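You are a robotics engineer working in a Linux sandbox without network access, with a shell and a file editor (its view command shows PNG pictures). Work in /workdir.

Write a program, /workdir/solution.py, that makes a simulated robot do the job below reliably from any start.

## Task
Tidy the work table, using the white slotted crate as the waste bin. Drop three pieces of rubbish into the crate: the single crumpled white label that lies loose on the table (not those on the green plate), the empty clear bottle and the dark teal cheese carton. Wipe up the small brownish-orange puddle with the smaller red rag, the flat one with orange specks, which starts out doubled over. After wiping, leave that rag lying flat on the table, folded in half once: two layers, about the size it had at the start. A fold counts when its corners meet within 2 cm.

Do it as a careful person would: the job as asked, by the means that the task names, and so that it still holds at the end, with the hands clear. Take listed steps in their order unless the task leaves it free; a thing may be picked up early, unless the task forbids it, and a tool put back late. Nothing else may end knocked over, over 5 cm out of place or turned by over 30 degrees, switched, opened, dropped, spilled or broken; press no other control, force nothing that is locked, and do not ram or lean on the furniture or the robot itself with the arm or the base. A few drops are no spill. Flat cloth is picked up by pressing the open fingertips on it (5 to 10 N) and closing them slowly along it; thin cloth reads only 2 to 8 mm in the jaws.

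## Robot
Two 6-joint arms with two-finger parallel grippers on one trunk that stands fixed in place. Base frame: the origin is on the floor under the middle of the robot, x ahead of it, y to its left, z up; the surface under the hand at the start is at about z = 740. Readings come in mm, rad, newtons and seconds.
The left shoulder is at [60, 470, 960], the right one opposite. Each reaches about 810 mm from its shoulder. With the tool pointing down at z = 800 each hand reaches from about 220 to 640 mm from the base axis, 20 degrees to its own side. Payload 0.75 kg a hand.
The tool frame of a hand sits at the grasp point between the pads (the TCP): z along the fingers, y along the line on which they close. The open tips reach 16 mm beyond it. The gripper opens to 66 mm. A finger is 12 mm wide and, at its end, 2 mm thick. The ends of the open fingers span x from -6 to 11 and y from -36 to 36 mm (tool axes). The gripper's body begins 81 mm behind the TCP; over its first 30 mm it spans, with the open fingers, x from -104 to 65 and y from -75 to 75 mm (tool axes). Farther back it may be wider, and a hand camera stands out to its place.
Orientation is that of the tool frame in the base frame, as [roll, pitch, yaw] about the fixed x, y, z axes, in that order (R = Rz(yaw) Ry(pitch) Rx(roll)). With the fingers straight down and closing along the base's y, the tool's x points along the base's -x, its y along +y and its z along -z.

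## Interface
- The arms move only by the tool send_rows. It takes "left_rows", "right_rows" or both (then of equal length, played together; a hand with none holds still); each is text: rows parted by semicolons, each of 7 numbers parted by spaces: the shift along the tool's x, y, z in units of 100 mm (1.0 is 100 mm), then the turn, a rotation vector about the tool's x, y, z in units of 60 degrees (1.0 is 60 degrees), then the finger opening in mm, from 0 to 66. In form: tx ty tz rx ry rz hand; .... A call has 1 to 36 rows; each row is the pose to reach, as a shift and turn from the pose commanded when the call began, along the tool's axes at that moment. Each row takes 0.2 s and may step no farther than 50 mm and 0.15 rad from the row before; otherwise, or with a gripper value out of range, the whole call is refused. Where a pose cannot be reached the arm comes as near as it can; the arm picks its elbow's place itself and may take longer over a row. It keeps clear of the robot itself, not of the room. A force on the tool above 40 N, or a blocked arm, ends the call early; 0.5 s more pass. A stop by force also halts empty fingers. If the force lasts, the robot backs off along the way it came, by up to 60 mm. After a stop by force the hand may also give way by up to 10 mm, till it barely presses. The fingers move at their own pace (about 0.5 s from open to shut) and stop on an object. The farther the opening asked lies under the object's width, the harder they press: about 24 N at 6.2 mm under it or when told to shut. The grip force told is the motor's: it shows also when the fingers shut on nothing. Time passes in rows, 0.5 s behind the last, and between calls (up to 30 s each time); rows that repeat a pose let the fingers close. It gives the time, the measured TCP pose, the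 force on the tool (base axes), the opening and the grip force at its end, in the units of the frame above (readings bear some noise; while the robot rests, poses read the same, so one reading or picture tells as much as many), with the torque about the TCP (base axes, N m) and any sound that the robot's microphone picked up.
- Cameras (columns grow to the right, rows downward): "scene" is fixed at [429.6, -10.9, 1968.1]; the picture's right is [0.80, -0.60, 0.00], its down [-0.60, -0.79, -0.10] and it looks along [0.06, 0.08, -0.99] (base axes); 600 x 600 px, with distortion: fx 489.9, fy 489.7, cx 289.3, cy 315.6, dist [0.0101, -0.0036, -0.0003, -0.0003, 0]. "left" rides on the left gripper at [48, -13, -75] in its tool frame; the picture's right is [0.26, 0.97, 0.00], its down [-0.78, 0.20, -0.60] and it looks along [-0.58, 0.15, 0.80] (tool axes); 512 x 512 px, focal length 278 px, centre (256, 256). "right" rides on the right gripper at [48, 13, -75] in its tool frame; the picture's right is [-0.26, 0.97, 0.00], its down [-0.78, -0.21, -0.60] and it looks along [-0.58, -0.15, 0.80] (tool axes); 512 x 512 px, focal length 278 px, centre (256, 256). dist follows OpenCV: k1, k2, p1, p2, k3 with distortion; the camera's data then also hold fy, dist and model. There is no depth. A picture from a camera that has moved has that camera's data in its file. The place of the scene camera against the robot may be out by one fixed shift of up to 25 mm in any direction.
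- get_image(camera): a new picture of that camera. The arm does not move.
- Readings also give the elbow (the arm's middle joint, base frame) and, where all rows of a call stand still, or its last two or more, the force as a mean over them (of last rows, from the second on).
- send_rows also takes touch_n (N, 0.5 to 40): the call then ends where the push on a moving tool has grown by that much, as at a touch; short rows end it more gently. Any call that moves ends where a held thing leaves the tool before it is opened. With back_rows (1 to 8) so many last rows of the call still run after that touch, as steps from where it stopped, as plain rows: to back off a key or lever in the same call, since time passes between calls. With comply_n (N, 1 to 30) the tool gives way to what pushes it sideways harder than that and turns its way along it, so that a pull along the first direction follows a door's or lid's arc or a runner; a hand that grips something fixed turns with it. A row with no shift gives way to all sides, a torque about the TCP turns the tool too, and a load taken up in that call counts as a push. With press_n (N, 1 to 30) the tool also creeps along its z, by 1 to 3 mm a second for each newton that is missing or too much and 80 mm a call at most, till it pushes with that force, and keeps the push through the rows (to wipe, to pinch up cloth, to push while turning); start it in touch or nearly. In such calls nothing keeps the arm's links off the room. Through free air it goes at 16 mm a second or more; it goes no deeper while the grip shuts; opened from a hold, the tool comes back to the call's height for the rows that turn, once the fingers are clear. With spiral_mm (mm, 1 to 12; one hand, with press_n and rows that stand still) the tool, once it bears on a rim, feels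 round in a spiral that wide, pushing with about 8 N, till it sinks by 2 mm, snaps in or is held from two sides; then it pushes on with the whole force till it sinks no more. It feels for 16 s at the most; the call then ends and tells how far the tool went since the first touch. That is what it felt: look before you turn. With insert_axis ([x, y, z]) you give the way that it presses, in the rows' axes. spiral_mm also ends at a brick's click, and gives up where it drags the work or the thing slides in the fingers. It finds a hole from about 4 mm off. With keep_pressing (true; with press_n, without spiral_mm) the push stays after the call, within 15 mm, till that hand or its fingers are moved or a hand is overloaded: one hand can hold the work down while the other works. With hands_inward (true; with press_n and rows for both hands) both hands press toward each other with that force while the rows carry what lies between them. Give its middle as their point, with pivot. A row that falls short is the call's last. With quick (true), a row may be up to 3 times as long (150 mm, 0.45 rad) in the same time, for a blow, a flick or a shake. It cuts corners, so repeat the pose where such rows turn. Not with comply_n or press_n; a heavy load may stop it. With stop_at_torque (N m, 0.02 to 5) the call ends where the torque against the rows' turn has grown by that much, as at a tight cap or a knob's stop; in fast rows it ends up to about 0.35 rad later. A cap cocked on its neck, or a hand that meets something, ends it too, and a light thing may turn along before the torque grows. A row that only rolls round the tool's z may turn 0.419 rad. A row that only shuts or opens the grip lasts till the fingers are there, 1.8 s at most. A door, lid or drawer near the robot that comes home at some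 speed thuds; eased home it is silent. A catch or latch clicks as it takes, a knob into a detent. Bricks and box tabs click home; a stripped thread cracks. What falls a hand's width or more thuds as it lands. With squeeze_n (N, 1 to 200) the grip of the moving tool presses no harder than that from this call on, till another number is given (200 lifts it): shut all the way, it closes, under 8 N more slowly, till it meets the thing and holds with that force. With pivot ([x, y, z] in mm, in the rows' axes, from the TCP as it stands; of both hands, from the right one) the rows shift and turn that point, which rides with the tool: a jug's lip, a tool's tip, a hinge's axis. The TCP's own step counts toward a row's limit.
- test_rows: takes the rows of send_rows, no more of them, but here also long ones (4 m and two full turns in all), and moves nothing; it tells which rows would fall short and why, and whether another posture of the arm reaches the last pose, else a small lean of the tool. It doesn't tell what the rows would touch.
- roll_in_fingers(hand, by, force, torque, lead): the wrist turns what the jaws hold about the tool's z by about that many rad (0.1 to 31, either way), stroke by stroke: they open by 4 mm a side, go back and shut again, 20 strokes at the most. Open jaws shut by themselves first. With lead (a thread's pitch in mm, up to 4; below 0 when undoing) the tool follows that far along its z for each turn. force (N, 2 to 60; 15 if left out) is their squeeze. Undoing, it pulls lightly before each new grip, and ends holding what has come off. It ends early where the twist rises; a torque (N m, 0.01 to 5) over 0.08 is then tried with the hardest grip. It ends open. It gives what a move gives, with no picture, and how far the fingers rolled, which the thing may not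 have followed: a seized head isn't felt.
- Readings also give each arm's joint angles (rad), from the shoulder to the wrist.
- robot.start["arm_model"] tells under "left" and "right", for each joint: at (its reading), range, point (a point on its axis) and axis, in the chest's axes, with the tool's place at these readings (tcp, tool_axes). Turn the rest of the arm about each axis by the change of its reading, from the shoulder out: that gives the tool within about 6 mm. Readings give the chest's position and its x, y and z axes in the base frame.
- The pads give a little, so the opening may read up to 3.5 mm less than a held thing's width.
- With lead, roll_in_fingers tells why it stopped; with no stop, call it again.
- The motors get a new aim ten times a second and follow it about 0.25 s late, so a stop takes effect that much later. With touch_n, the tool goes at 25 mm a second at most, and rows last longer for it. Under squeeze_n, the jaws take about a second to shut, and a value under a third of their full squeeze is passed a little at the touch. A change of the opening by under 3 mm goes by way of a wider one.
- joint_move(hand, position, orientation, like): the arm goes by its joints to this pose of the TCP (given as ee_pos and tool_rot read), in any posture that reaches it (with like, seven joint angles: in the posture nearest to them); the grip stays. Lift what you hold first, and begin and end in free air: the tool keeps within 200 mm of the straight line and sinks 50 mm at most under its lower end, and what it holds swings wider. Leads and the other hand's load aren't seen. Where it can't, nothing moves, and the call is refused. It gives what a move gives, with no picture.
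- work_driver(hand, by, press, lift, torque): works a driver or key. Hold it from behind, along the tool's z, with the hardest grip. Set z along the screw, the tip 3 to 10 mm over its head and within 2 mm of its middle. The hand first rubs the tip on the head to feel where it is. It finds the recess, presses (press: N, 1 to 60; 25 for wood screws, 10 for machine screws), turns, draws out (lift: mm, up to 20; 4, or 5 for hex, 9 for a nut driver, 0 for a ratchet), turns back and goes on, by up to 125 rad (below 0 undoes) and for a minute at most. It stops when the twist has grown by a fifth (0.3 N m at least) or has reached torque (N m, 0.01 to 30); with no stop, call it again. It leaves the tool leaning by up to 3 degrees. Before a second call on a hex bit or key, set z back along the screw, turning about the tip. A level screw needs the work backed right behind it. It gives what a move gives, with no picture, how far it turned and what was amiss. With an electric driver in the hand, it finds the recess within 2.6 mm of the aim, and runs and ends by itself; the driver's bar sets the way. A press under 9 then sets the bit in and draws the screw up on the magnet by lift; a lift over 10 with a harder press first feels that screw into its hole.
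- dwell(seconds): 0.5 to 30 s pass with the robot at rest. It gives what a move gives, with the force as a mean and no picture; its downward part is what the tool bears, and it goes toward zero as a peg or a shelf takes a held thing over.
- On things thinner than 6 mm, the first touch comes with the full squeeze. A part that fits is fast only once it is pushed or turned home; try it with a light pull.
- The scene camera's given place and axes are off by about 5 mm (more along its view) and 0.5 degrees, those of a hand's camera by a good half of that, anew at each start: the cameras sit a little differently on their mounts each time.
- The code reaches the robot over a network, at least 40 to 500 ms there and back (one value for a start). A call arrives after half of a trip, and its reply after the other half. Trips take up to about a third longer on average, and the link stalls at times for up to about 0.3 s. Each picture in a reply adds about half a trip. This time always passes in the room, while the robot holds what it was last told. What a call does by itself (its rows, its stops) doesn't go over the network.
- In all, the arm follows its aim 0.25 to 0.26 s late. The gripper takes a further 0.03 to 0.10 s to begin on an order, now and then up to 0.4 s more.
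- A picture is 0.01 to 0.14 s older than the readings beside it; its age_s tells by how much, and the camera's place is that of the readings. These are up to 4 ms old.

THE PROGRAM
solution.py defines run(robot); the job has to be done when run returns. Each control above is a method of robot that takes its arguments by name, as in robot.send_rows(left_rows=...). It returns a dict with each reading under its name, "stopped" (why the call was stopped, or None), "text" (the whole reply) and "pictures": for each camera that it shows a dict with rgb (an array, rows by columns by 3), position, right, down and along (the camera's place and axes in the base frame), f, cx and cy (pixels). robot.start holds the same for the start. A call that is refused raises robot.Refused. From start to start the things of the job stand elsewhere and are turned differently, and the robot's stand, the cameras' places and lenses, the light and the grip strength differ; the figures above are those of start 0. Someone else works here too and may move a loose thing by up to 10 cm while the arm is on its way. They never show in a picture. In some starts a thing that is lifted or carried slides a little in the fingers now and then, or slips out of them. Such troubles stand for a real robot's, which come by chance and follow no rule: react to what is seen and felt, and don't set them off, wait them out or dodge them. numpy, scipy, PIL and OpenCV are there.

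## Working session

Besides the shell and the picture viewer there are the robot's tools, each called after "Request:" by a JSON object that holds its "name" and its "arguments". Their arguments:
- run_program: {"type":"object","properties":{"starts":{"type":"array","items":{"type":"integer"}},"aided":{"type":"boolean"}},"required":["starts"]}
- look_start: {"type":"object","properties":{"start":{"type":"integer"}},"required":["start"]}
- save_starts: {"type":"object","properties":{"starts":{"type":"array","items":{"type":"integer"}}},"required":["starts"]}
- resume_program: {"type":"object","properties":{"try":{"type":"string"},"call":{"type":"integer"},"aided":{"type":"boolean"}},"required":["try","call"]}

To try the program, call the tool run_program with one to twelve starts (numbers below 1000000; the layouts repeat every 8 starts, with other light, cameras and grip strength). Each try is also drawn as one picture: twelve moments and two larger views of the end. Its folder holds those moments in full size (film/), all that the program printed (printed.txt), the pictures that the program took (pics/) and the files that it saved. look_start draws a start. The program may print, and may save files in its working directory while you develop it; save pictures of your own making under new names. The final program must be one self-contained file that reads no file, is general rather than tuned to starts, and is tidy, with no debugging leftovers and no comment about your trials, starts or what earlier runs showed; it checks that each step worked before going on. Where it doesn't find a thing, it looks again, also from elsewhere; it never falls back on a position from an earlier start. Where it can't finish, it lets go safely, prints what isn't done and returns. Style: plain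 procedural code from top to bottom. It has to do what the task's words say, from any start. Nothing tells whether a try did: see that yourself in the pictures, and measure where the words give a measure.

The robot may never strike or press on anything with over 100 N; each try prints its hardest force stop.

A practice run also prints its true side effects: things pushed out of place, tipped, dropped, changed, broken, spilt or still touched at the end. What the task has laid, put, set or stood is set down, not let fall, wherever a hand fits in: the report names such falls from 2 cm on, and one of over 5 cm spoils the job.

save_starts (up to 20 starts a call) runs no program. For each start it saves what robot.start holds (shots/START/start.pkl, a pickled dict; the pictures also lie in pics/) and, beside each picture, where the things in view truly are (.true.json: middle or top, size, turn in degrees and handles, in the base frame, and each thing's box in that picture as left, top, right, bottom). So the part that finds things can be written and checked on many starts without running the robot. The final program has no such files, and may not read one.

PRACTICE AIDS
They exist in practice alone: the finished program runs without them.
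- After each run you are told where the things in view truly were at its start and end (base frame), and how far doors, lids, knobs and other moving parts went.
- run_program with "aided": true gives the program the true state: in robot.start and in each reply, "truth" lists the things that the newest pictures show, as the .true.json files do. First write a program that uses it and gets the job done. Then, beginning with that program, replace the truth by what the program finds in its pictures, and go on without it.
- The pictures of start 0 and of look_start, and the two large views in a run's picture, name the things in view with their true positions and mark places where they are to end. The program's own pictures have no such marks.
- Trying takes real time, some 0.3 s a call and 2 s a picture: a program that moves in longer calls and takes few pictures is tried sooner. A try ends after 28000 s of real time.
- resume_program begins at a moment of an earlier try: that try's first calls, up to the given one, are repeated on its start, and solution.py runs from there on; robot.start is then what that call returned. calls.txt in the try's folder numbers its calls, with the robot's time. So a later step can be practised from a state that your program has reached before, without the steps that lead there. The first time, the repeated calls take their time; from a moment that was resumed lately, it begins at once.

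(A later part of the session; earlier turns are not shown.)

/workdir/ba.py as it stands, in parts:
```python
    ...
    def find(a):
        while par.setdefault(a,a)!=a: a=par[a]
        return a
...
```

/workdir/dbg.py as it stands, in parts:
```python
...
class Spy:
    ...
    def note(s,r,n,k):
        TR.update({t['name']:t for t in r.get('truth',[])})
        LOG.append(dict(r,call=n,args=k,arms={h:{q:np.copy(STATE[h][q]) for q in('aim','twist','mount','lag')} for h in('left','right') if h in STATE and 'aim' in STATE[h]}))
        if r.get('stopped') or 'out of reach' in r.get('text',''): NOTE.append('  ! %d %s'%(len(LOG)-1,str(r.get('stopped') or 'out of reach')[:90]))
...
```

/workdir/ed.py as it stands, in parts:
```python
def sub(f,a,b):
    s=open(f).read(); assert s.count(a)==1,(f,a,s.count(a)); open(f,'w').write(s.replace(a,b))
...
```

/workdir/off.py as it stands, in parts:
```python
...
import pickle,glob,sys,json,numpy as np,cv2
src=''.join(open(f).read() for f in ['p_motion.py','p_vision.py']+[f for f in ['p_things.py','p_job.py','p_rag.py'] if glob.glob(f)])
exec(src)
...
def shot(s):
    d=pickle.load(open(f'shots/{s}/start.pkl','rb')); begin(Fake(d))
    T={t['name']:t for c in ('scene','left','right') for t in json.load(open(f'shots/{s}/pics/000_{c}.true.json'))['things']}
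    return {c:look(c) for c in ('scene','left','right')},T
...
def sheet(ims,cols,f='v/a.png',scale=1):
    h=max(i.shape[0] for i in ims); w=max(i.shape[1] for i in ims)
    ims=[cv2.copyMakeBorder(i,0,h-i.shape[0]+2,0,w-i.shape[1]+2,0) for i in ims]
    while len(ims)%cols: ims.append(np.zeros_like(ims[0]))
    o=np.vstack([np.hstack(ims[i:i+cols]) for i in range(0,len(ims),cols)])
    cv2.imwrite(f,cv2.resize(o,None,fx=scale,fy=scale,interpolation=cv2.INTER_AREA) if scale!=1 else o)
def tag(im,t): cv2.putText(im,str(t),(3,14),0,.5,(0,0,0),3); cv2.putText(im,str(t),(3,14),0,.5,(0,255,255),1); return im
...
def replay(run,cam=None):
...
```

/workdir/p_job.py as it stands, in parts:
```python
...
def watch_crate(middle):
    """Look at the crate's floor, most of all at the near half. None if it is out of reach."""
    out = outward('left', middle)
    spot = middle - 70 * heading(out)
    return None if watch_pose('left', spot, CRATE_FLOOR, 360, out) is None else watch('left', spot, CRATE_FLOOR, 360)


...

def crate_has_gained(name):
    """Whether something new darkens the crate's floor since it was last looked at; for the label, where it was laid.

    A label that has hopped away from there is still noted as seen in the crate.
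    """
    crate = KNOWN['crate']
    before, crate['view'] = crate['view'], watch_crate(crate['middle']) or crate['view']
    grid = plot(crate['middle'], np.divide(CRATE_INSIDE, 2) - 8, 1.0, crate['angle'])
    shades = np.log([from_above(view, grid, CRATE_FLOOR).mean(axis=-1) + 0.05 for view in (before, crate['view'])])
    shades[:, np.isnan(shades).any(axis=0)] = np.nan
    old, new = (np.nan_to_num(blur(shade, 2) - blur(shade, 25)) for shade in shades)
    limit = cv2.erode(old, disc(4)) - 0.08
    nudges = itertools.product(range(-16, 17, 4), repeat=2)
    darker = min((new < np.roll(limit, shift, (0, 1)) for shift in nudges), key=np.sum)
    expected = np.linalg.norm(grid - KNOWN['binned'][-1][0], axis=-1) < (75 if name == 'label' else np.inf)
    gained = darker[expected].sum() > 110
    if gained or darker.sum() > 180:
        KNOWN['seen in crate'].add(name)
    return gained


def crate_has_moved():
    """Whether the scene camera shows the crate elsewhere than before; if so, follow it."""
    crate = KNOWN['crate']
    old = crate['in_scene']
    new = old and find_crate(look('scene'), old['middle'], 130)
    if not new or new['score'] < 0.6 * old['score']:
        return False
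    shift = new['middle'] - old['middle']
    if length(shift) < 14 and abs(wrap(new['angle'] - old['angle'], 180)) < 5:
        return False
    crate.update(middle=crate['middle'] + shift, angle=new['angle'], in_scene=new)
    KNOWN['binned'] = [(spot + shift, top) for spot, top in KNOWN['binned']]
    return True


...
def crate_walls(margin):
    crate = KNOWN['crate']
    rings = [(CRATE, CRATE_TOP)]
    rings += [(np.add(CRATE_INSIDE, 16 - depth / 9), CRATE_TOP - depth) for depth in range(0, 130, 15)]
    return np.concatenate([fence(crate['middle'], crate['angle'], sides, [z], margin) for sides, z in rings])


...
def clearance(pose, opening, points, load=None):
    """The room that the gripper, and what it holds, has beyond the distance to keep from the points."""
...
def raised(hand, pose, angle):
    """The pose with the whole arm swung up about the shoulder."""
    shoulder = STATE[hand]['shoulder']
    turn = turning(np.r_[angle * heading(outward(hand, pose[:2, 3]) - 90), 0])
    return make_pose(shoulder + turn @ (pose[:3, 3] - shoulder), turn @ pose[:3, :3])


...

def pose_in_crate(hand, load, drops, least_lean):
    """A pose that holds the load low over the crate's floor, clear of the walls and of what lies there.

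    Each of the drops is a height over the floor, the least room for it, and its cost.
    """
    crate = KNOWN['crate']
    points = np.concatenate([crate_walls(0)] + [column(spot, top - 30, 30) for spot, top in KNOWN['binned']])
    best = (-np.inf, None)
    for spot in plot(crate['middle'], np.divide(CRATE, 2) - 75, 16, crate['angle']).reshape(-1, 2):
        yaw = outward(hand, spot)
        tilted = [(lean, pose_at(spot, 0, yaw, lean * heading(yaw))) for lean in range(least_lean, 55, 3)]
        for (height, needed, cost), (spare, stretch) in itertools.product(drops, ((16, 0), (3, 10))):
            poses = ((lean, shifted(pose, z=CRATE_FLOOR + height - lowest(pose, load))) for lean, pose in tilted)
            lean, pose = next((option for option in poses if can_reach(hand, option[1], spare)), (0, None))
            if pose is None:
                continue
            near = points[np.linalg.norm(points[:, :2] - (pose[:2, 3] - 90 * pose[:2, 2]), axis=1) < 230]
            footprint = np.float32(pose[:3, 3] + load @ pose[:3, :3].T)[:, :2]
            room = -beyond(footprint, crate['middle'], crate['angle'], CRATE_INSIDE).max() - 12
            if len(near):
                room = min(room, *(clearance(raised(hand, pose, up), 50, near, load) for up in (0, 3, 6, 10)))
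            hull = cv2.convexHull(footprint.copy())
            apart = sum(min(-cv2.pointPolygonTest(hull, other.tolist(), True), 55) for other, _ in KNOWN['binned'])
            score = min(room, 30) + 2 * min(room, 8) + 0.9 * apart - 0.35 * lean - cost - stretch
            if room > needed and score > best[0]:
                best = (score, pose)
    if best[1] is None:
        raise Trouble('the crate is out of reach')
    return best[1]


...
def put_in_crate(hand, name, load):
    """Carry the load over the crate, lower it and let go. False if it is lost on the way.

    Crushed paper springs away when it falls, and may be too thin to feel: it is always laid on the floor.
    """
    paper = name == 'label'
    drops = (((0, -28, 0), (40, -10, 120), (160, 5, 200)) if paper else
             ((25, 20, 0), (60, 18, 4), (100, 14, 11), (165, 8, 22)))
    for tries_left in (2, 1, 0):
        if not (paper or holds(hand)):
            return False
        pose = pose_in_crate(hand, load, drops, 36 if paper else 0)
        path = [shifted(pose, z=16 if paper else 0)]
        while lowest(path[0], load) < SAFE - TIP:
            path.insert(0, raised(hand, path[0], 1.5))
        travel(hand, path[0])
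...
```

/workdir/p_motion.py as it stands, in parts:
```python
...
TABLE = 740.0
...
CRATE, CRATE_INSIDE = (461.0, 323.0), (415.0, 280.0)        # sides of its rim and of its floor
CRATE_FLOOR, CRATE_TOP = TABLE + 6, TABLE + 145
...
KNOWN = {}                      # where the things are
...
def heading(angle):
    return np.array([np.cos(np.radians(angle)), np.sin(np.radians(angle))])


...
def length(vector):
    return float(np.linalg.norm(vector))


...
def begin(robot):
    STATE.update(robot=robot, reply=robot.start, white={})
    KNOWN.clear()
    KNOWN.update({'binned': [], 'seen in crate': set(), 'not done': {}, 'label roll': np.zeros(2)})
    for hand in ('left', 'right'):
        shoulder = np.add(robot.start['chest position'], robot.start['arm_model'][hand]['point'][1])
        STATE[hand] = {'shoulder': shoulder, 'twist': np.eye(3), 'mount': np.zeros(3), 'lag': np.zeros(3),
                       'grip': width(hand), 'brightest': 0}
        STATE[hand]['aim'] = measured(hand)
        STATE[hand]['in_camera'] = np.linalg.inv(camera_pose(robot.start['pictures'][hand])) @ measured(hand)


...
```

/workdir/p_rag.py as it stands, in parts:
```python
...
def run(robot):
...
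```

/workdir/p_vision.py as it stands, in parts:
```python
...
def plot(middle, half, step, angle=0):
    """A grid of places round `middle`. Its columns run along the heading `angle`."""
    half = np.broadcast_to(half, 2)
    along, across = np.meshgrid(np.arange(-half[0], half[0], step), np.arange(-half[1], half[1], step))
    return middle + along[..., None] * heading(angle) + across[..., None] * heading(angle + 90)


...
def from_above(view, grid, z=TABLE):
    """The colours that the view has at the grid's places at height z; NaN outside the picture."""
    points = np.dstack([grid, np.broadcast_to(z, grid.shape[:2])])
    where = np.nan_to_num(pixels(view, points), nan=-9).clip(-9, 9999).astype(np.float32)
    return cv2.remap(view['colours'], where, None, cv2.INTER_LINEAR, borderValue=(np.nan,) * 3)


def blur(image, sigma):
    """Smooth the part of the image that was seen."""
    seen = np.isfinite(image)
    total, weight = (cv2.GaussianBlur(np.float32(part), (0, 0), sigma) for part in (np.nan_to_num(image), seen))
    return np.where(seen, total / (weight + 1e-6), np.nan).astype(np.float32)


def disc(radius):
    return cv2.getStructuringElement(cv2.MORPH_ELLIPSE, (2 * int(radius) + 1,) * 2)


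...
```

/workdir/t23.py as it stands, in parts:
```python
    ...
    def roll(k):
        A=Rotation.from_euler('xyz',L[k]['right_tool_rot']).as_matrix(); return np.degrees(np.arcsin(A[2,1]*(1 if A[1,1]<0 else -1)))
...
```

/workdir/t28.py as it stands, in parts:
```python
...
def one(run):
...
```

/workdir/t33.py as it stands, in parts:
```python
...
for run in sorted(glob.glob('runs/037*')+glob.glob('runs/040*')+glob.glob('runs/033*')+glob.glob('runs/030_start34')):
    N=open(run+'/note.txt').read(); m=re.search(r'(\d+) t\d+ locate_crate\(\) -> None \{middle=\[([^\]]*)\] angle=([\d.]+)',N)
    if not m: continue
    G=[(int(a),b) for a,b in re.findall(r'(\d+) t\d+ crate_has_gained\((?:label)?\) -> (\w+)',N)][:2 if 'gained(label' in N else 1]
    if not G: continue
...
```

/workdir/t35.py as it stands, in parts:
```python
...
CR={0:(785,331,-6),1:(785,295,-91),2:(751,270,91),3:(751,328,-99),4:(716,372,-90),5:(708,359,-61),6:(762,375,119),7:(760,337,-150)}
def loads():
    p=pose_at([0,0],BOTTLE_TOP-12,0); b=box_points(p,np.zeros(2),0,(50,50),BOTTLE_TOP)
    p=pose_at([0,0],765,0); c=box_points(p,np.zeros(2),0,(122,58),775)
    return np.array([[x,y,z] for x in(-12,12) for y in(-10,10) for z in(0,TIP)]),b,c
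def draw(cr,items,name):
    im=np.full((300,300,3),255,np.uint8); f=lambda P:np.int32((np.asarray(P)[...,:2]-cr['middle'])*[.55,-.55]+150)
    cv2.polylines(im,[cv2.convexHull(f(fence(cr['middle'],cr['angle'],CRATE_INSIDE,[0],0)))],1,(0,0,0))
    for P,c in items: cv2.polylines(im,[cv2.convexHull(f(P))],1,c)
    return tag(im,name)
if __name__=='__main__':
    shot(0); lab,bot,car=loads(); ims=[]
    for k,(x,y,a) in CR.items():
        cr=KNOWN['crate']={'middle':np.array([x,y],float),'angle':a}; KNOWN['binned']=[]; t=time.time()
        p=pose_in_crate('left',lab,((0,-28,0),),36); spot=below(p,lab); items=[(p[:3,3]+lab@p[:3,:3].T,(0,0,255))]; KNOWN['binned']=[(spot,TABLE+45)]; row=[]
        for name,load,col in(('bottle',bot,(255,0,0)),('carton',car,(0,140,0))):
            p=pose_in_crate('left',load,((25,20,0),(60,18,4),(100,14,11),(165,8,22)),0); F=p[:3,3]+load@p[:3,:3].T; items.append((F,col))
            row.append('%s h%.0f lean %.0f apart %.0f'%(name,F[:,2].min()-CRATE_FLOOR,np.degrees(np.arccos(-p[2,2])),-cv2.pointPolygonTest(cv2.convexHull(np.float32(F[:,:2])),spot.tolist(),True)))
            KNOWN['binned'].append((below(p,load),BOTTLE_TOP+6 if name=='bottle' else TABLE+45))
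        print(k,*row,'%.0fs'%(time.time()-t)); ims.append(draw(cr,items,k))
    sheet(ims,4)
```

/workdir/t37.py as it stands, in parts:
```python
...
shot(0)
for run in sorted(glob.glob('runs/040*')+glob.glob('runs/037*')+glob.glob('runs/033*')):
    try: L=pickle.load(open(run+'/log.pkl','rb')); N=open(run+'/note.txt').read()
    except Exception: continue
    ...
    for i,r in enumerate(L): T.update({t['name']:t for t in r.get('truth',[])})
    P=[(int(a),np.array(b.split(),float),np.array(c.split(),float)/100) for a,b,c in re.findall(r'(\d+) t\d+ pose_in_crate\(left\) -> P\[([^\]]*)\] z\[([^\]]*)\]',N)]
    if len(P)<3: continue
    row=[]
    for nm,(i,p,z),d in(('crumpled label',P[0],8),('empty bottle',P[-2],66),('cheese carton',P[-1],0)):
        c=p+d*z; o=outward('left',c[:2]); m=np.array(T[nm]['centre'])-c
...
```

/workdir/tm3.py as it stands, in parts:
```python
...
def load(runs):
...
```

```bash
cd /workdir && cat ed.py && for f in motion vision things job rag; do cp p_$f.py old6_p_$f.py; done && python - <<'E'
from ed import *
sub('p_job.py','''def crate_has_gained(name):
    """Whether something new darkens the crate's floor since it was last looked at; for the label, where it was laid.

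    A label that has hopped away from there is still noted as seen in the crate.
    """
    crate = KNOWN['crate']
    before, crate['view'] = crate['view'], watch_crate(crate['middle']) or crate['view']
    grid = plot(crate['middle'], np.divide(CRATE_INSIDE, 2) - 8, 1.0, crate['angle'])
    shades = np.log([from_above(view, grid, CRATE_FLOOR).mean(axis=-1) + 0.05 for view in (before, crate['view'])])
    shades[:, np.isnan(shades).any(axis=0)] = np.nan
    old, new = (np.nan_to_num(blur(shade, 2) - blur(shade, 25)) for shade in shades)
    limit = cv2.erode(old, disc(4)) - 0.08
    nudges = itertools.product(range(-16, 17, 4), repeat=2)
    darker = min((new < np.roll(limit, shift, (0, 1)) for shift in nudges), key=np.sum)
    expected = np.linalg.norm(grid - KNOWN['binned'][-1][0], axis=-1) < (75 if name == 'label' else np.inf)
    gained = darker[expected].sum() > 110
    if gained or darker.sum() > 180:
        KNOWN['seen in crate'].add(name)
    return gained
''','''def darkened(before, after):
    """The places on the crate's floor, a square millimetre each, that are darker in the later view."""
    crate = KNOWN['crate']
    grid = plot(crate['middle'], np.divide(CRATE_INSIDE, 2) - 8, 1.0, crate['angle'])
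    shades = np.log([from_above(view, grid, CRATE_FLOOR).mean(axis=-1) + 0.05 for view in (before, after)])
    shades[:, np.isnan(shades).any(axis=0)] = np.nan
    old, new = (np.nan_to_num(blur(shade, 2) - blur(shade, 25)) for shade in shades)
    limit = cv2.erode(old, disc(4)) - 0.08
    nudges = itertools.product(range(-16, 17, 4), repeat=2)
    return grid[min((new < np.roll(limit, shift, (0, 1)) for shift in nudges), key=np.sum)]


def crate_has_gained(name):
    """Whether something new darkens the crate's floor since it was last looked at; for the label, where it was laid.

    A label that has hopped away from there is still noted as seen in the crate.
    """
    crate = KNOWN['crate']
    before, crate['view'] = crate['view'], watch_crate(crate['middle']) or crate['view']
    spots = darkened(before, crate['view'])
    expected = spots[np.linalg.norm(spots - KNOWN['binned'][-1][0], axis=1) < (75 if name == 'label' else np.inf)]
    gained = len(expected) > 110
    if gained or len(spots) > 180:
        KNOWN['seen in crate'][name] = np.median(expected if gained else spots, axis=0)
    return gained
''')
sub('p_job.py','''    KNOWN['binned'] = [(spot + shift, top) for spot, top in KNOWN['binned']]
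''','''    KNOWN['binned'] = [(spot + shift, top) for spot, top in KNOWN['binned']]
    KNOWN['seen in crate'] = {name: spot + shift for name, spot in KNOWN['seen in crate'].items()}
''')
sub('p_motion.py',"'seen in crate': set()","'seen in crate': {}")
sub('p_job.py','''def pose_in_crate(hand, load, drops, least_lean):
''','''def apart(footprint, spot):
    return -cv2.pointPolygonTest(cv2.convexHull(np.float32(footprint)), spot.tolist(), True)


def from_label(footprint, yaw, lean, height):
    """How well a drop spares the label, which would spring out if it were hit; the label itself goes to one side.

    A leaning load tumbles along its lean, and a high one bounces.
    """
    if 'label' not in KNOWN['seen in crate']:
        return 0.25 * abs((footprint.mean(axis=0) - KNOWN['crate']['middle']) @ heading(yaw + 90))
    swept = np.r_[footprint + lean * heading(yaw), footprint - lean * heading(yaw)]
    return 0.8 * min(apart(swept, KNOWN['seen in crate']['label']) - 0.2 * height, 110)


def pose_in_crate(hand, load, drops, least_lean):
''')
sub('p_job.py','''            footprint = np.float32(pose[:3, 3] + load @ pose[:3, :3].T)[:, :2]
''','''            footprint = (pose[:3, 3] + load @ pose[:3, :3].T)[:, :2]
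''')
sub('p_job.py','''            hull = cv2.convexHull(footprint.copy())
            apart = sum(min(-cv2.pointPolygonTest(hull, other.tolist(), True), 55) for other, _ in KNOWN['binned'])
            score = min(room, 30) + 2 * min(room, 8) + 0.9 * apart - 0.35 * lean - cost - stretch
''','''            score = min(room, 30) + 2 * min(room, 8) - 0.35 * lean - cost - stretch
            score += 0.9 * sum(min(apart(footprint, other), 55) for other, _ in KNOWN['binned'])
            score += from_label(footprint, yaw, lean, height)
''')
s=open('t35.py').read()
s=s.replace("KNOWN['binned']=[]; t=","KNOWN['binned']=[]; KNOWN['seen in crate']={}; t=").replace("KNOWN['binned']=[(spot,TABLE+45)]; row=[]","KNOWN['binned']=[(spot,TABLE+45)]; KNOWN['seen in crate']={'label':spot}; row=['room %.0f'%min(clearance(raised('left',p,up),50,crate_walls(0),lab) for up in(0,3,6,10))]")
open('t35.py','w').write(s)
E
time python t35.py
```

```text
def sub(f,a,b):
    s=open(f).read(); assert s.count(a)==1,(f,a,s.count(a)); open(f,'w').write(s.replace(a,b))
def between(f,a,b,new):
    s=open(f).read(); i=s.index(a); j=s.index(b,i) if b else len(s); open(f,'w').write(s[:i]+new+s[j:])
0 room 22 bottle h25 lean 18 apart 82 carton h165 lean 54 apart 76 11s
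1 room -1 bottle h25 lean 36 apart 128 carton h165 lean 54 apart 207 11s
2 room 17 bottle h25 lean 33 apart 134 carton h165 lean 48 apart 200 12s
3 room 13 bottle h25 lean 27 apart 124 carton h100 lean 36 apart 213 11s
4 room 28 bottle h25 lean 15 apart 117 carton h165 lean 30 apart 205 14s
5 room 18 bottle h25 lean 0 apart 117 carton h100 lean 36 apart 129 11s
6 room 13 bottle h60 lean 42 apart 124 carton h100 lean 27 apart 49 10s
7 room 16 bottle h25 lean 3 apart 97 carton h100 lean 45 apart 93 10s
real	1m31.335s
user	1m31.365s
sys	0m0.060s
```

View /workdir/v/a.png

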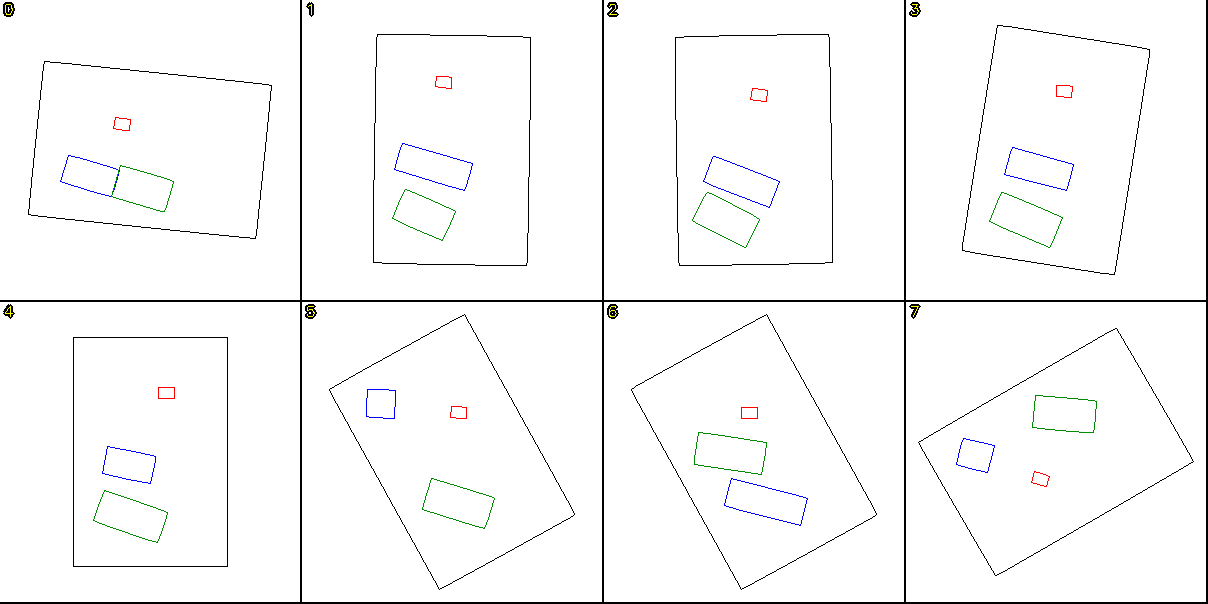

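```bash
cd /workdir && python - <<'E'
from ed import *
sub('p_job.py',"score += 0.9 * sum(min(apart(footprint, other), 55) for other, _ in KNOWN['binned'])","score += 0.4 * sum(min(apart(footprint, other), 45) for other, _ in KNOWN['binned'])")
sub('p_job.py',"((25, 20, 0), (60, 18, 4), (100, 14, 11), (165, 8, 22)))","((20, 20, 0), (60, 18, 4), (100, 15, 11), (165, 20, 26), (165, 8, 70)))")
sub('t35.py',"((25,20,0),(60,18,4),(100,14,11),(165,8,22))","((20, 20, 0), (60, 18, 4), (100, 15, 11), (165, 20, 26), (165, 8, 70))")
s=open('t35.py').read()
s=s[:s.index("if __name__")]+'''def one(k):
        shot(0); lab,bot,car=loads(); x,y,a=CR[k]
'''+s[s.index("        cr=KNOWN['crate']"):s.index("        print(k,*row")]+'''        print(k,*row,'%.0fs'%(time.time()-t)); return draw(cr,items,k)
if __name__=='__main__':
    import multiprocessing as mp
    sheet(mp.Pool(2).map(one,range(8)),4)
'''
open('t35.py','w').write(s)
E
time python t35.py
```

```text
1 room -1 bottle h20 lean 33 apart 128 carton h165 lean 54 apart 207 12s
2 room 17 bottle h20 lean 33 apart 134 carton h165 lean 45 apart 138 17s
4 room 28 bottle h20 lean 15 apart 117 carton h100 lean 42 apart 205 16s
6 room 13 bottle h20 lean 36 apart 113 carton h165 lean 45 apart 98 17s
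0 room 22 bottle h20 lean 18 apart 82 carton h165 lean 51 apart 61 12s
3 room 13 bottle h20 lean 27 apart 124 carton h165 lean 45 apart 210 17s
5 room 18 bottle h20 lean 0 apart 117 carton h100 lean 36 apart 129 17s
7 room 16 bottle h20 lean 3 apart 97 carton h100 lean 45 apart 93 19s
real	1m6.475s
user	2m7.530s
sys	0m0.139s
```

View /workdir/v/a.png

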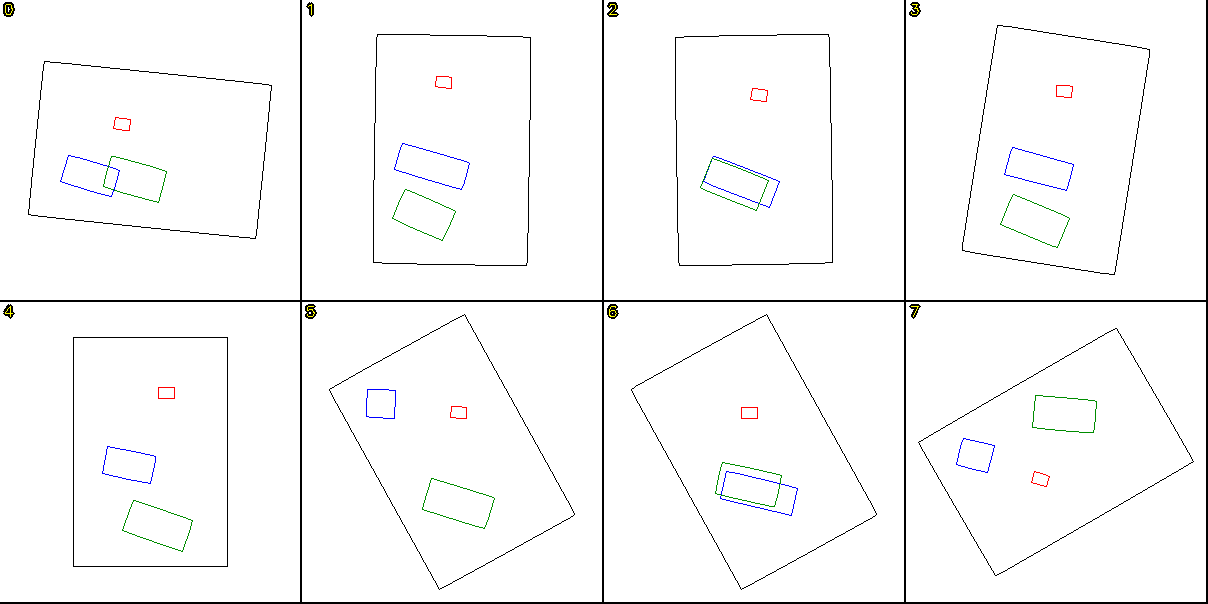

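```bash
cd /workdir && python - <<'E'
from ed import *
sub('p_job.py',"score += 0.4 * sum(","score += 0.55 * sum(")
E
cat > t38.py <<'E'
# label's dark count and seen place in each crate view, against the empty crate
from off import *
import re,multiprocessing as mp
def one(run):
    N=open(run+'/note.txt').read()
    m=re.search(r'(\d+) t\d+ locate_crate\(\) -> None \{middle=\[([^\]]*)\] angle=([\d.]+)',N)
    first=int(m[1]); idx=[int(a) for a in re.findall(r'(\d+) t\d+ crate_has_gained',N)]; V={}
    for i,v,T in replay(run,'left'):
        if i in[first]+idx: V[i]=(v,T)
        if i>=idx[-1]: break
    KNOWN['crate']={'middle':np.array(m[2].split(),float),'angle':float(m[3])}
    s=darkened(V[first][0],V[idx[0]][0]); p=np.array(re.search(r'pose_in_crate\(left\) -> P\[([^\]]*)\]',N)[1].split(),float)[:2]
    e=s[np.linalg.norm(s-p,axis=1)<75]; spot=np.median(e if len(e)>110 else s,axis=0) if len(s) else p
    row=[]
    for i in idx:
        s=darkened(V[first][0],V[i][0]); row.append('%4d/%5d (true %4.0f)'%((np.linalg.norm(s-spot,axis=1)<45).sum(),len(s),length(spot-V[i][1]['crumpled label']['centre'][:2])))
    return run[5:]+' '+' | '.join(row)
if __name__=='__main__':
    print('\n'.join(mp.Pool(2).map(one,sorted(glob.glob('runs/040*')+glob.glob('runs/037*')))))
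E
time python t38.py
```

```text
037_start104  475/  481 (true    4) |  470/ 2071 (true    4) |  812/ 8399 (true    4)
037_start105  310/  310 (true    2) |  238/  902 (true  235) |   14/ 7126 (true  236)
037_start106  628/  633 (true   12) |  989/ 3544 (true   12) |  953/ 8903 (true   12)
037_start107  471/  471 (true   12) |  479/ 1838 (true   12) |  467/ 5978 (true   12)
037_start108  613/  613 (true    8) |  420/ 3486 (true    8) |  234/ 9511 (true    8)
037_start109  531/  531 (true   19) |  447/ 1645 (true   19) | 1546/ 7418 (true  123)
037_start110  265/  324 (true   15) | 1279/ 3261 (true   15) | 1661/ 9754 (true   16)
037_start111   11/   11 (true  541) |    0/    0 (true  541) |    0/    0 (true  550) |   10/   10 (true  550) |  165/  554 (true  284) |  314/  598 (true  286) |  283/ 2362 (true  286) |  273/ 8104 (true  286)
040_start160  218/  250 (true   17) |  246/  321 (true   17) |  162/ 1570 (true   17) | 3197/ 7487 (true   23)
040_start161  462/  499 (true    1) |  226/ 1555 (true   43) |  447/ 7147 (true   40)
040_start162  585/  585 (true   14) |  557/ 3873 (true   14) |  573/ 8795 (true   14)
040_start163  620/  620 (true    5) |  729/ 4709 (true    5) |  778/ 8622 (true    5)
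040_start164  518/  527 (true   11) |  545/ 2885 (true   11) |  598/ 8584 (true   11)
040_start165  641/  670 (true   26) |  627/ 2051 (true   26) | 1225/ 7399 (true   26)
040_start166  479/  479 (true    9) | 1495/ 3466 (true    9) | 1775/ 9651 (true    9)
040_start167  348/  356 (true   18) |  441/ 1937 (true   25) |  245/ 6569 (true   25)
040_start175  713/  726 (true   16) |  464/ 2143 (true   16) |  308/ 7565 (true   16)
040_start183  471/  538 (true   15) |  292/ 1768 (true 2150) |  181/ 6681 (true 2523)
real	0m8.863s
user	0m13.960s
sys	0m1.711s
```

```bash
cd /workdir && ls runs/053_start6005/ && ls runs/053_start6005/pics | grep png | wc -l && ls runs/053_start6005/pics | grep right.png | tr '\n' ' ' && head -c 600 runs/053_start6005/calls.txt && tail -5 runs/053_start6005/calls.txt | cut -c1-300; cat runs/053_start6005/printed.txt; cat runs/053_start6005/pics/$(ls runs/053_start6005/pics | grep right.json | tail -1)
```

```text
calls.txt
film
film.png
pics
printed.txt
solution.py
85
000_right.png 125_right.png 127_right.png 129_right.png 134_right.png 136_right.png 140_right.png 153_right.png 160_right.png 162_right.png 164_right.png 168_right.png 175_right.png 188_right.png 191_right.png 195_right.png 204_right.png 217_right.png 222_right.png 230_right.png 236_right.png 242_right.png 255_right.png 259_right.png 272_right.png 277_right.png 288_right.png 293_right.png 302_right.png 307_right.png 314_right.png 321_right.png 325_right.png 336_right.png 345_right.png 350_right.png 360_right.png 365_right.png 372_right.png 384_right.png 389_right.png 397_right.png 402_right.png 415_right.png 420_right.png 428_right.png 434_right.png 446_right.png 453_right.png 458_right.png 468_right.png 473_right.png 482_right.png 487_right.png 497_right.png 502_right.png 508_right.png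 517_right.png 1 3.9 s send_rows
2 6.8 s send_rows
3 7.1 s get_image
4 11.4 s send_rows
5 11.7 s get_image
6 13.8 s send_rows
7 14.1 s get_image
8 15.7 s send_rows
9 15.9 s get_image
10 21.3 s send_rows
11 21.6 s get_image
12 26.5 s send_rows
13 26.9 s get_image
14 30.2 s send_rows
15 30.6 s get_image
16 35.1 s send_rows
17 35.4 s get_image
18 40.2 s send_rows
19 40.5 s get_image
20 45.2 s send_rows
21 45.6 s get_image
22 48.6 s send_rows
23 48.8 s get_image
24 51.0 s send_rows
25 51.4 s get_image
26 54.3 s send_rows
27 56.0 s send_rows
28 57.6 s send_rows
29 58.0 s get_image
30 59.8 s send_rows
31 60.9 s se468 826.0 s send_rows
469 827.6 s send_rows
470 828.6 s send_rows
471 832.9 s send_rows
472 833.9 s send_rows
Not done: folding the rag: the corners of the rag still look 19 and 13 mm apart
{"position": [305.4, -292.7, 1043.0], "right": [-0.9891, -0.1451, 0.0224], "down": [-0.1025, 0.7925, 0.6011], "along": [-0.1051, 0.5922, -0.7989], "f": 277.8, "cx": 256.0, "cy": 256.0, "age_s": 0.048}
```

```bash
cd /workdir && cat > pm.py <<'E'
# montage of a clean run's right-hand pictures (cropped), with the camera height
import sys,glob,json,cv2,numpy as np
from off import sheet,tag
run,a,b=sys.argv[1],int(sys.argv[2]),int(sys.argv[3]); mode=sys.argv[4] if len(sys.argv)>4 else 'high'; ims=[]
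for f in sorted(glob.glob(run+'/pics/*_right.png')):
    i=int(f.split('/')[-1][:-10]); j=json.load(open(f[:-3]+'json')); z=j['position'][2]
    if a<=i<=b and (z>950)==(mode=='high'):
        im=cv2.imread(f); im=im[270:480,110:400] if mode=='high' else im[200:420,130:380]
        ims.append(tag(cv2.resize(im,None,fx=1.5 if mode=='high' else 1.2,fy=1.5 if mode=='high' else 1.2,interpolation=cv2.INTER_CUBIC),'%d z%d'%(i,z)))
sheet(ims,4 if mode=='high' else 6)
E
python pm.py runs/053_start6005 125 520 high
```

```text
(no output)
```

View /workdir/v/a.png

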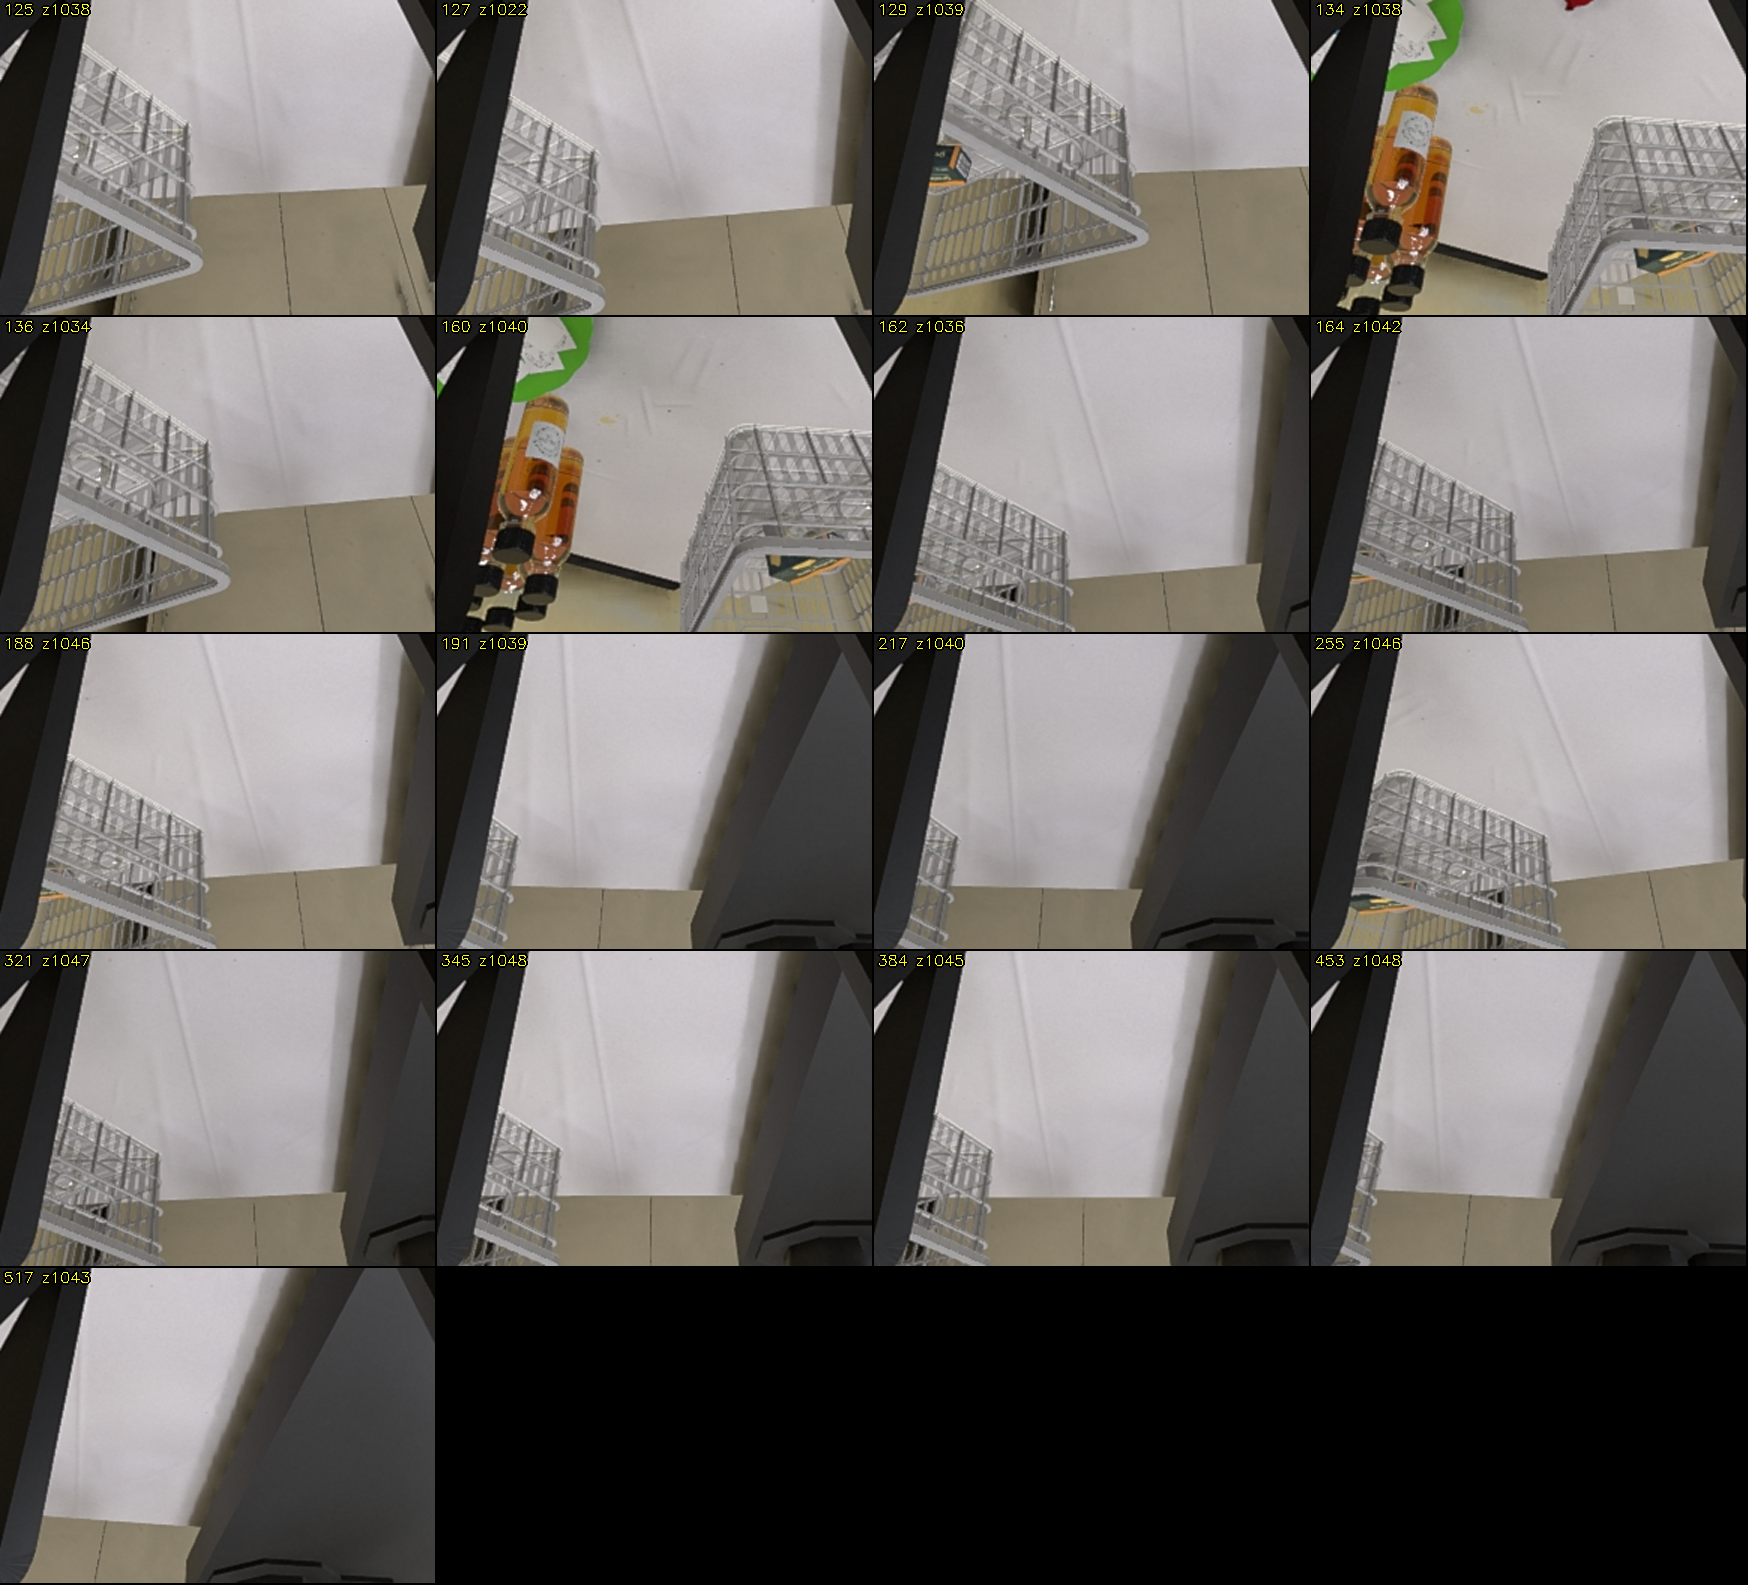

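```bash
cd /workdir && sed -i "s/im\[270:480,110:400\] if mode=='high' else im\[200:420,130:380\]/im[10:200,90:370] if mode=='high' else im[150:370,130:380]/" pm.py && python pm.py runs/053_start6005 162 520 high
```

```text
(no output)
```

View /workdir/v/a.png

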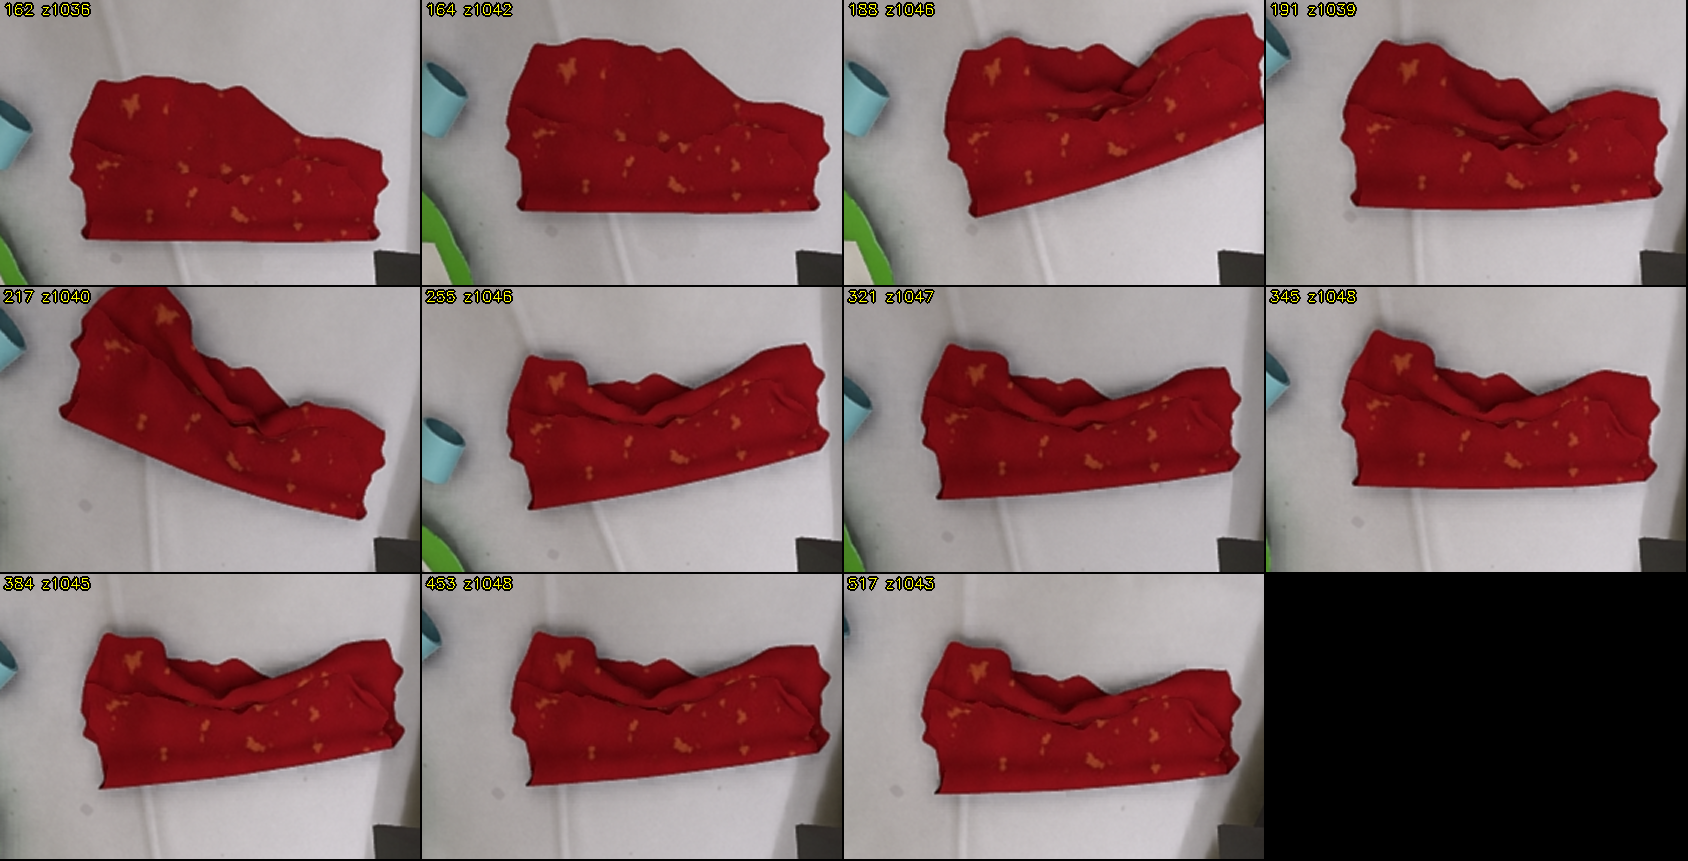

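```bash
cd /workdir && cat > t39.py <<'E'
import glob,re,numpy as np
rows=[]
for run in sorted(sum((glob.glob('runs/%s*'%n) for n in('037','038','039','040','041','050')),[])):
    try: N=open(run+'/note.txt').read()
    except Exception: continue
    s=int(run.split('start')[1]); c=re.search(r'calibrate\(right\) -> None \[([^\]]*)\] \[([^\]]*)\]',N)
    i=N.find('fold_marks'); F=N[i:]; j=F.find('pull_upper_layer'); k=F.find('\n',j); F1=F[:k]
    ins=re.findall(r'inset\(right\) -> (\S+)',F1); sh=re.findall(r'shut\(right\) -> None at \[([^\]]*)\] w (\S+) g (\S+)',F1); g=re.findall(r'= \[([^\]]*)\] top (\d+)',F1)
    rows.append((s%8,run[5:8],s,c and c[1],ins,sh and sh[0],g[-1] if g else '',F.count('pull_upper_layer')))
for r in sorted(rows): print(*r)
E
python t39.py | tr -d "'" | cut -c1-150
```

```text
0 037 104 -0.9 -0.7 -0.  [] [] (12.  9., 757) 1
0 038 112 -1.3 -0.5 -0.  [] [] (12. 12., 757) 1
0 038 120 -0.6 -0.7 -0.  [] [] (12.  6., 758) 1
0 040 160 -1.2 -0.6 -0.  [9.1] [] (14. 10., 755) 1
0 041 168 -0.7 -0.8 -0.  [10.2, 11.0] [] (13.  9., 757) 1
0 050 184 -0.7 -0.6 -0.  [9.5, 11.8, 10.9, 13.3] [] (12.  8., 755) 1
1 037 105 -0.7  2.2  0.  [] [] (12.  8., 759) 1
1 038 113 0.8 1.6 0.  [] [] (13.  9., 759) 1
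1 039 129 -0.8  2.7 -0.  [8.3] [] (14. 14., 756) 1
1 040 161  1.3  2.4 -0.  [9.7] [] (14.  8., 756) 1
1 041 169  0.3  1.7 -0.  [8.9, 9.1, 11.1] [] (26.  6., 756) 4
2 037 106  0.2 -3.4 -0.  [] [] (12. 10., 757) 1
2 038 114 -1.  -3.3 -0.  [] [] (13. 11., 757) 1
2 038 122 -1.5 -2.7 -0.  [] [] (14. 12., 757) 1
2 040 162 -0.4 -3.4 -0.  [11.6, 8.8] [] (14. 17., 762) 1
2 041 170 -1.7 -3.  -0.  [9.8, 9.5, 11.0] [] (16. 11., 765) 1
3 037 107 -1.6 -2.  -0.  [] [] (14.  9., 756) 1
3 038 115 -1.8 -2.3 -0.  [] [] (11.  5., 756) 1
3 040 163 -1.7 -1.9 -0.  [10.1] [] (13. 13., 756) 1
3 041 171 -1.4 -2.2 -0.  [10.3, 10.9] [] (20. 27., 752) 2
4 037 108  0.7  1.2 -0.  [] [] (21. 36., 752) 6
4 038 116  1.   0.3 -0.  [] [] (21. 40., 754) 4
4 038 124  2.4  1.5 -0.  [] [] (21. 37., 754) 7
4 039 132 -1.5 -0.3  0.  [8.4] [] (25. 35., 751) 3
4 039 140  0.3  0.5 -0.  [7.6, 9.8] [] (24.  5., 754) 5
4 039 148  0.5  0.1 -0.  [8.6] [] (13.  6., 755) 1
4 039 156  1.   0.9 -0.  [9.7] [] (17. 17., 760) 3
4 040 164 -1.1  0.4 -0.  [10.4] [] (14.  8., 757) 1
4 041 172  0.9  0.7 -0.  [9.5, 10.9] [] (15. 22., 765) 2
4 050 188 -1.  -0.2 -0.  [7.2, 10.1, 11.3, 12.7] [] (21. 35., 752) 3
5 037 109 -0.3 -0.8 -0.  [] [] (20. 35., 751) 2
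5 038 117 -0.5 -0.8 -0.  [] [] (12.  6., 759) 1
5 040 165 -0.5 -0.9 -0.  [10.5] [] (21. 36., 752) 8
5 041 173 -0.5 -1.1 -0.  [8.6, 11.3] [] (13.  5., 757) 1
5 050 189 -0.4 -1.  -0.  [9.4, 11.5, 11.8] [] (14.  4., 756) 1
6 037 110 -0.4 -0.2 -0.  [] [] (19. 36., 752) 6
6 038 118  0.4 -0.5  0.  [] [] (11.  6., 757) 1
6 038 126 -0.8 -0.6  0.  [] [] (20. 34., 751) 3
6 039 134 -0.3 -0.3 -0.  [9.5] [] (13.  6., 758) 1
6 040 166  0.8 -0.4  0.  [10.7] [] (13.  7., 755) 1
6 050 190  0.6 -0.4 -0.  [11.3, 11.6, 10.2, 13.3] [] (12. 16., 756) 1
7 037 111 1.6 1.5 0.  [] [] (15. 12., 757) 2
7 038 119 1.4 1.6 0.  [] [] (21. 35., 752) 2
7 039 127 1.6 1.7 0.  [8.6] [] (15. 18., 755) 3
7 040 167 1.5 1.5 0.  [10.0] [] (14. 16., 758) 1
7 040 175 1.8 1.5 0.  [9.4] [] (22. 13., 754) 2
7 040 183 1.3 1.3 0.  [10.2] [] (13.  6., 754) 1
```

```bash
cd /workdir && python - <<'E'
from off import *
ims=[]
for run,ids in(('runs/053_start6005',(168,175,195,204)),):
    for i in ids:
        im=cv2.imread(run+'/pics/%03d_right.png'%i); ims.append(tag(cv2.resize(im[110:330,110:400],None,fx=3,fy=3,interpolation=cv2.INTER_CUBIC),i))
ims=[np.clip(i*1.5,0,255).astype(np.uint8) for i in ims]
sheet(ims,2)
E
sed -n 140,175p runs/053_start6005/calls.txt | tr '\n' ';'
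```

```text
140 278.4 s send_rows;141 280.0 s send_rows;142 282.4 s send_rows;143 284.8 s send_rows;144 287.2 s send_rows;145 287.5 s get_image;146 292.1 s send_rows;147 293.9 s send_rows;148 295.2 s send_rows;149 296.4 s send_rows;150 297.4 s send_rows;151 298.5 s send_rows;152 300.3 s send_rows;153 301.4 s send_rows;154 303.1 s send_rows;155 305.4 s send_rows;156 308.7 s send_rows;157 309.0 s get_image;158 310.7 s send_rows;159 311.1 s get_image;160 317.3 s send_rows;161 319.1 s send_rows;162 320.7 s send_rows;163 321.0 s get_image;164 322.4 s send_rows;165 324.1 s send_rows;166 325.3 s send_rows;167 326.9 s send_rows;168 329.4 s send_rows;169 331.8 s send_rows;170 334.2 s send_rows;171 334.5 s get_image;172 340.8 s send_rows;173 342.6 s send_rows;174 344.4 s send_rows;175 345.9 s send_rows;
```

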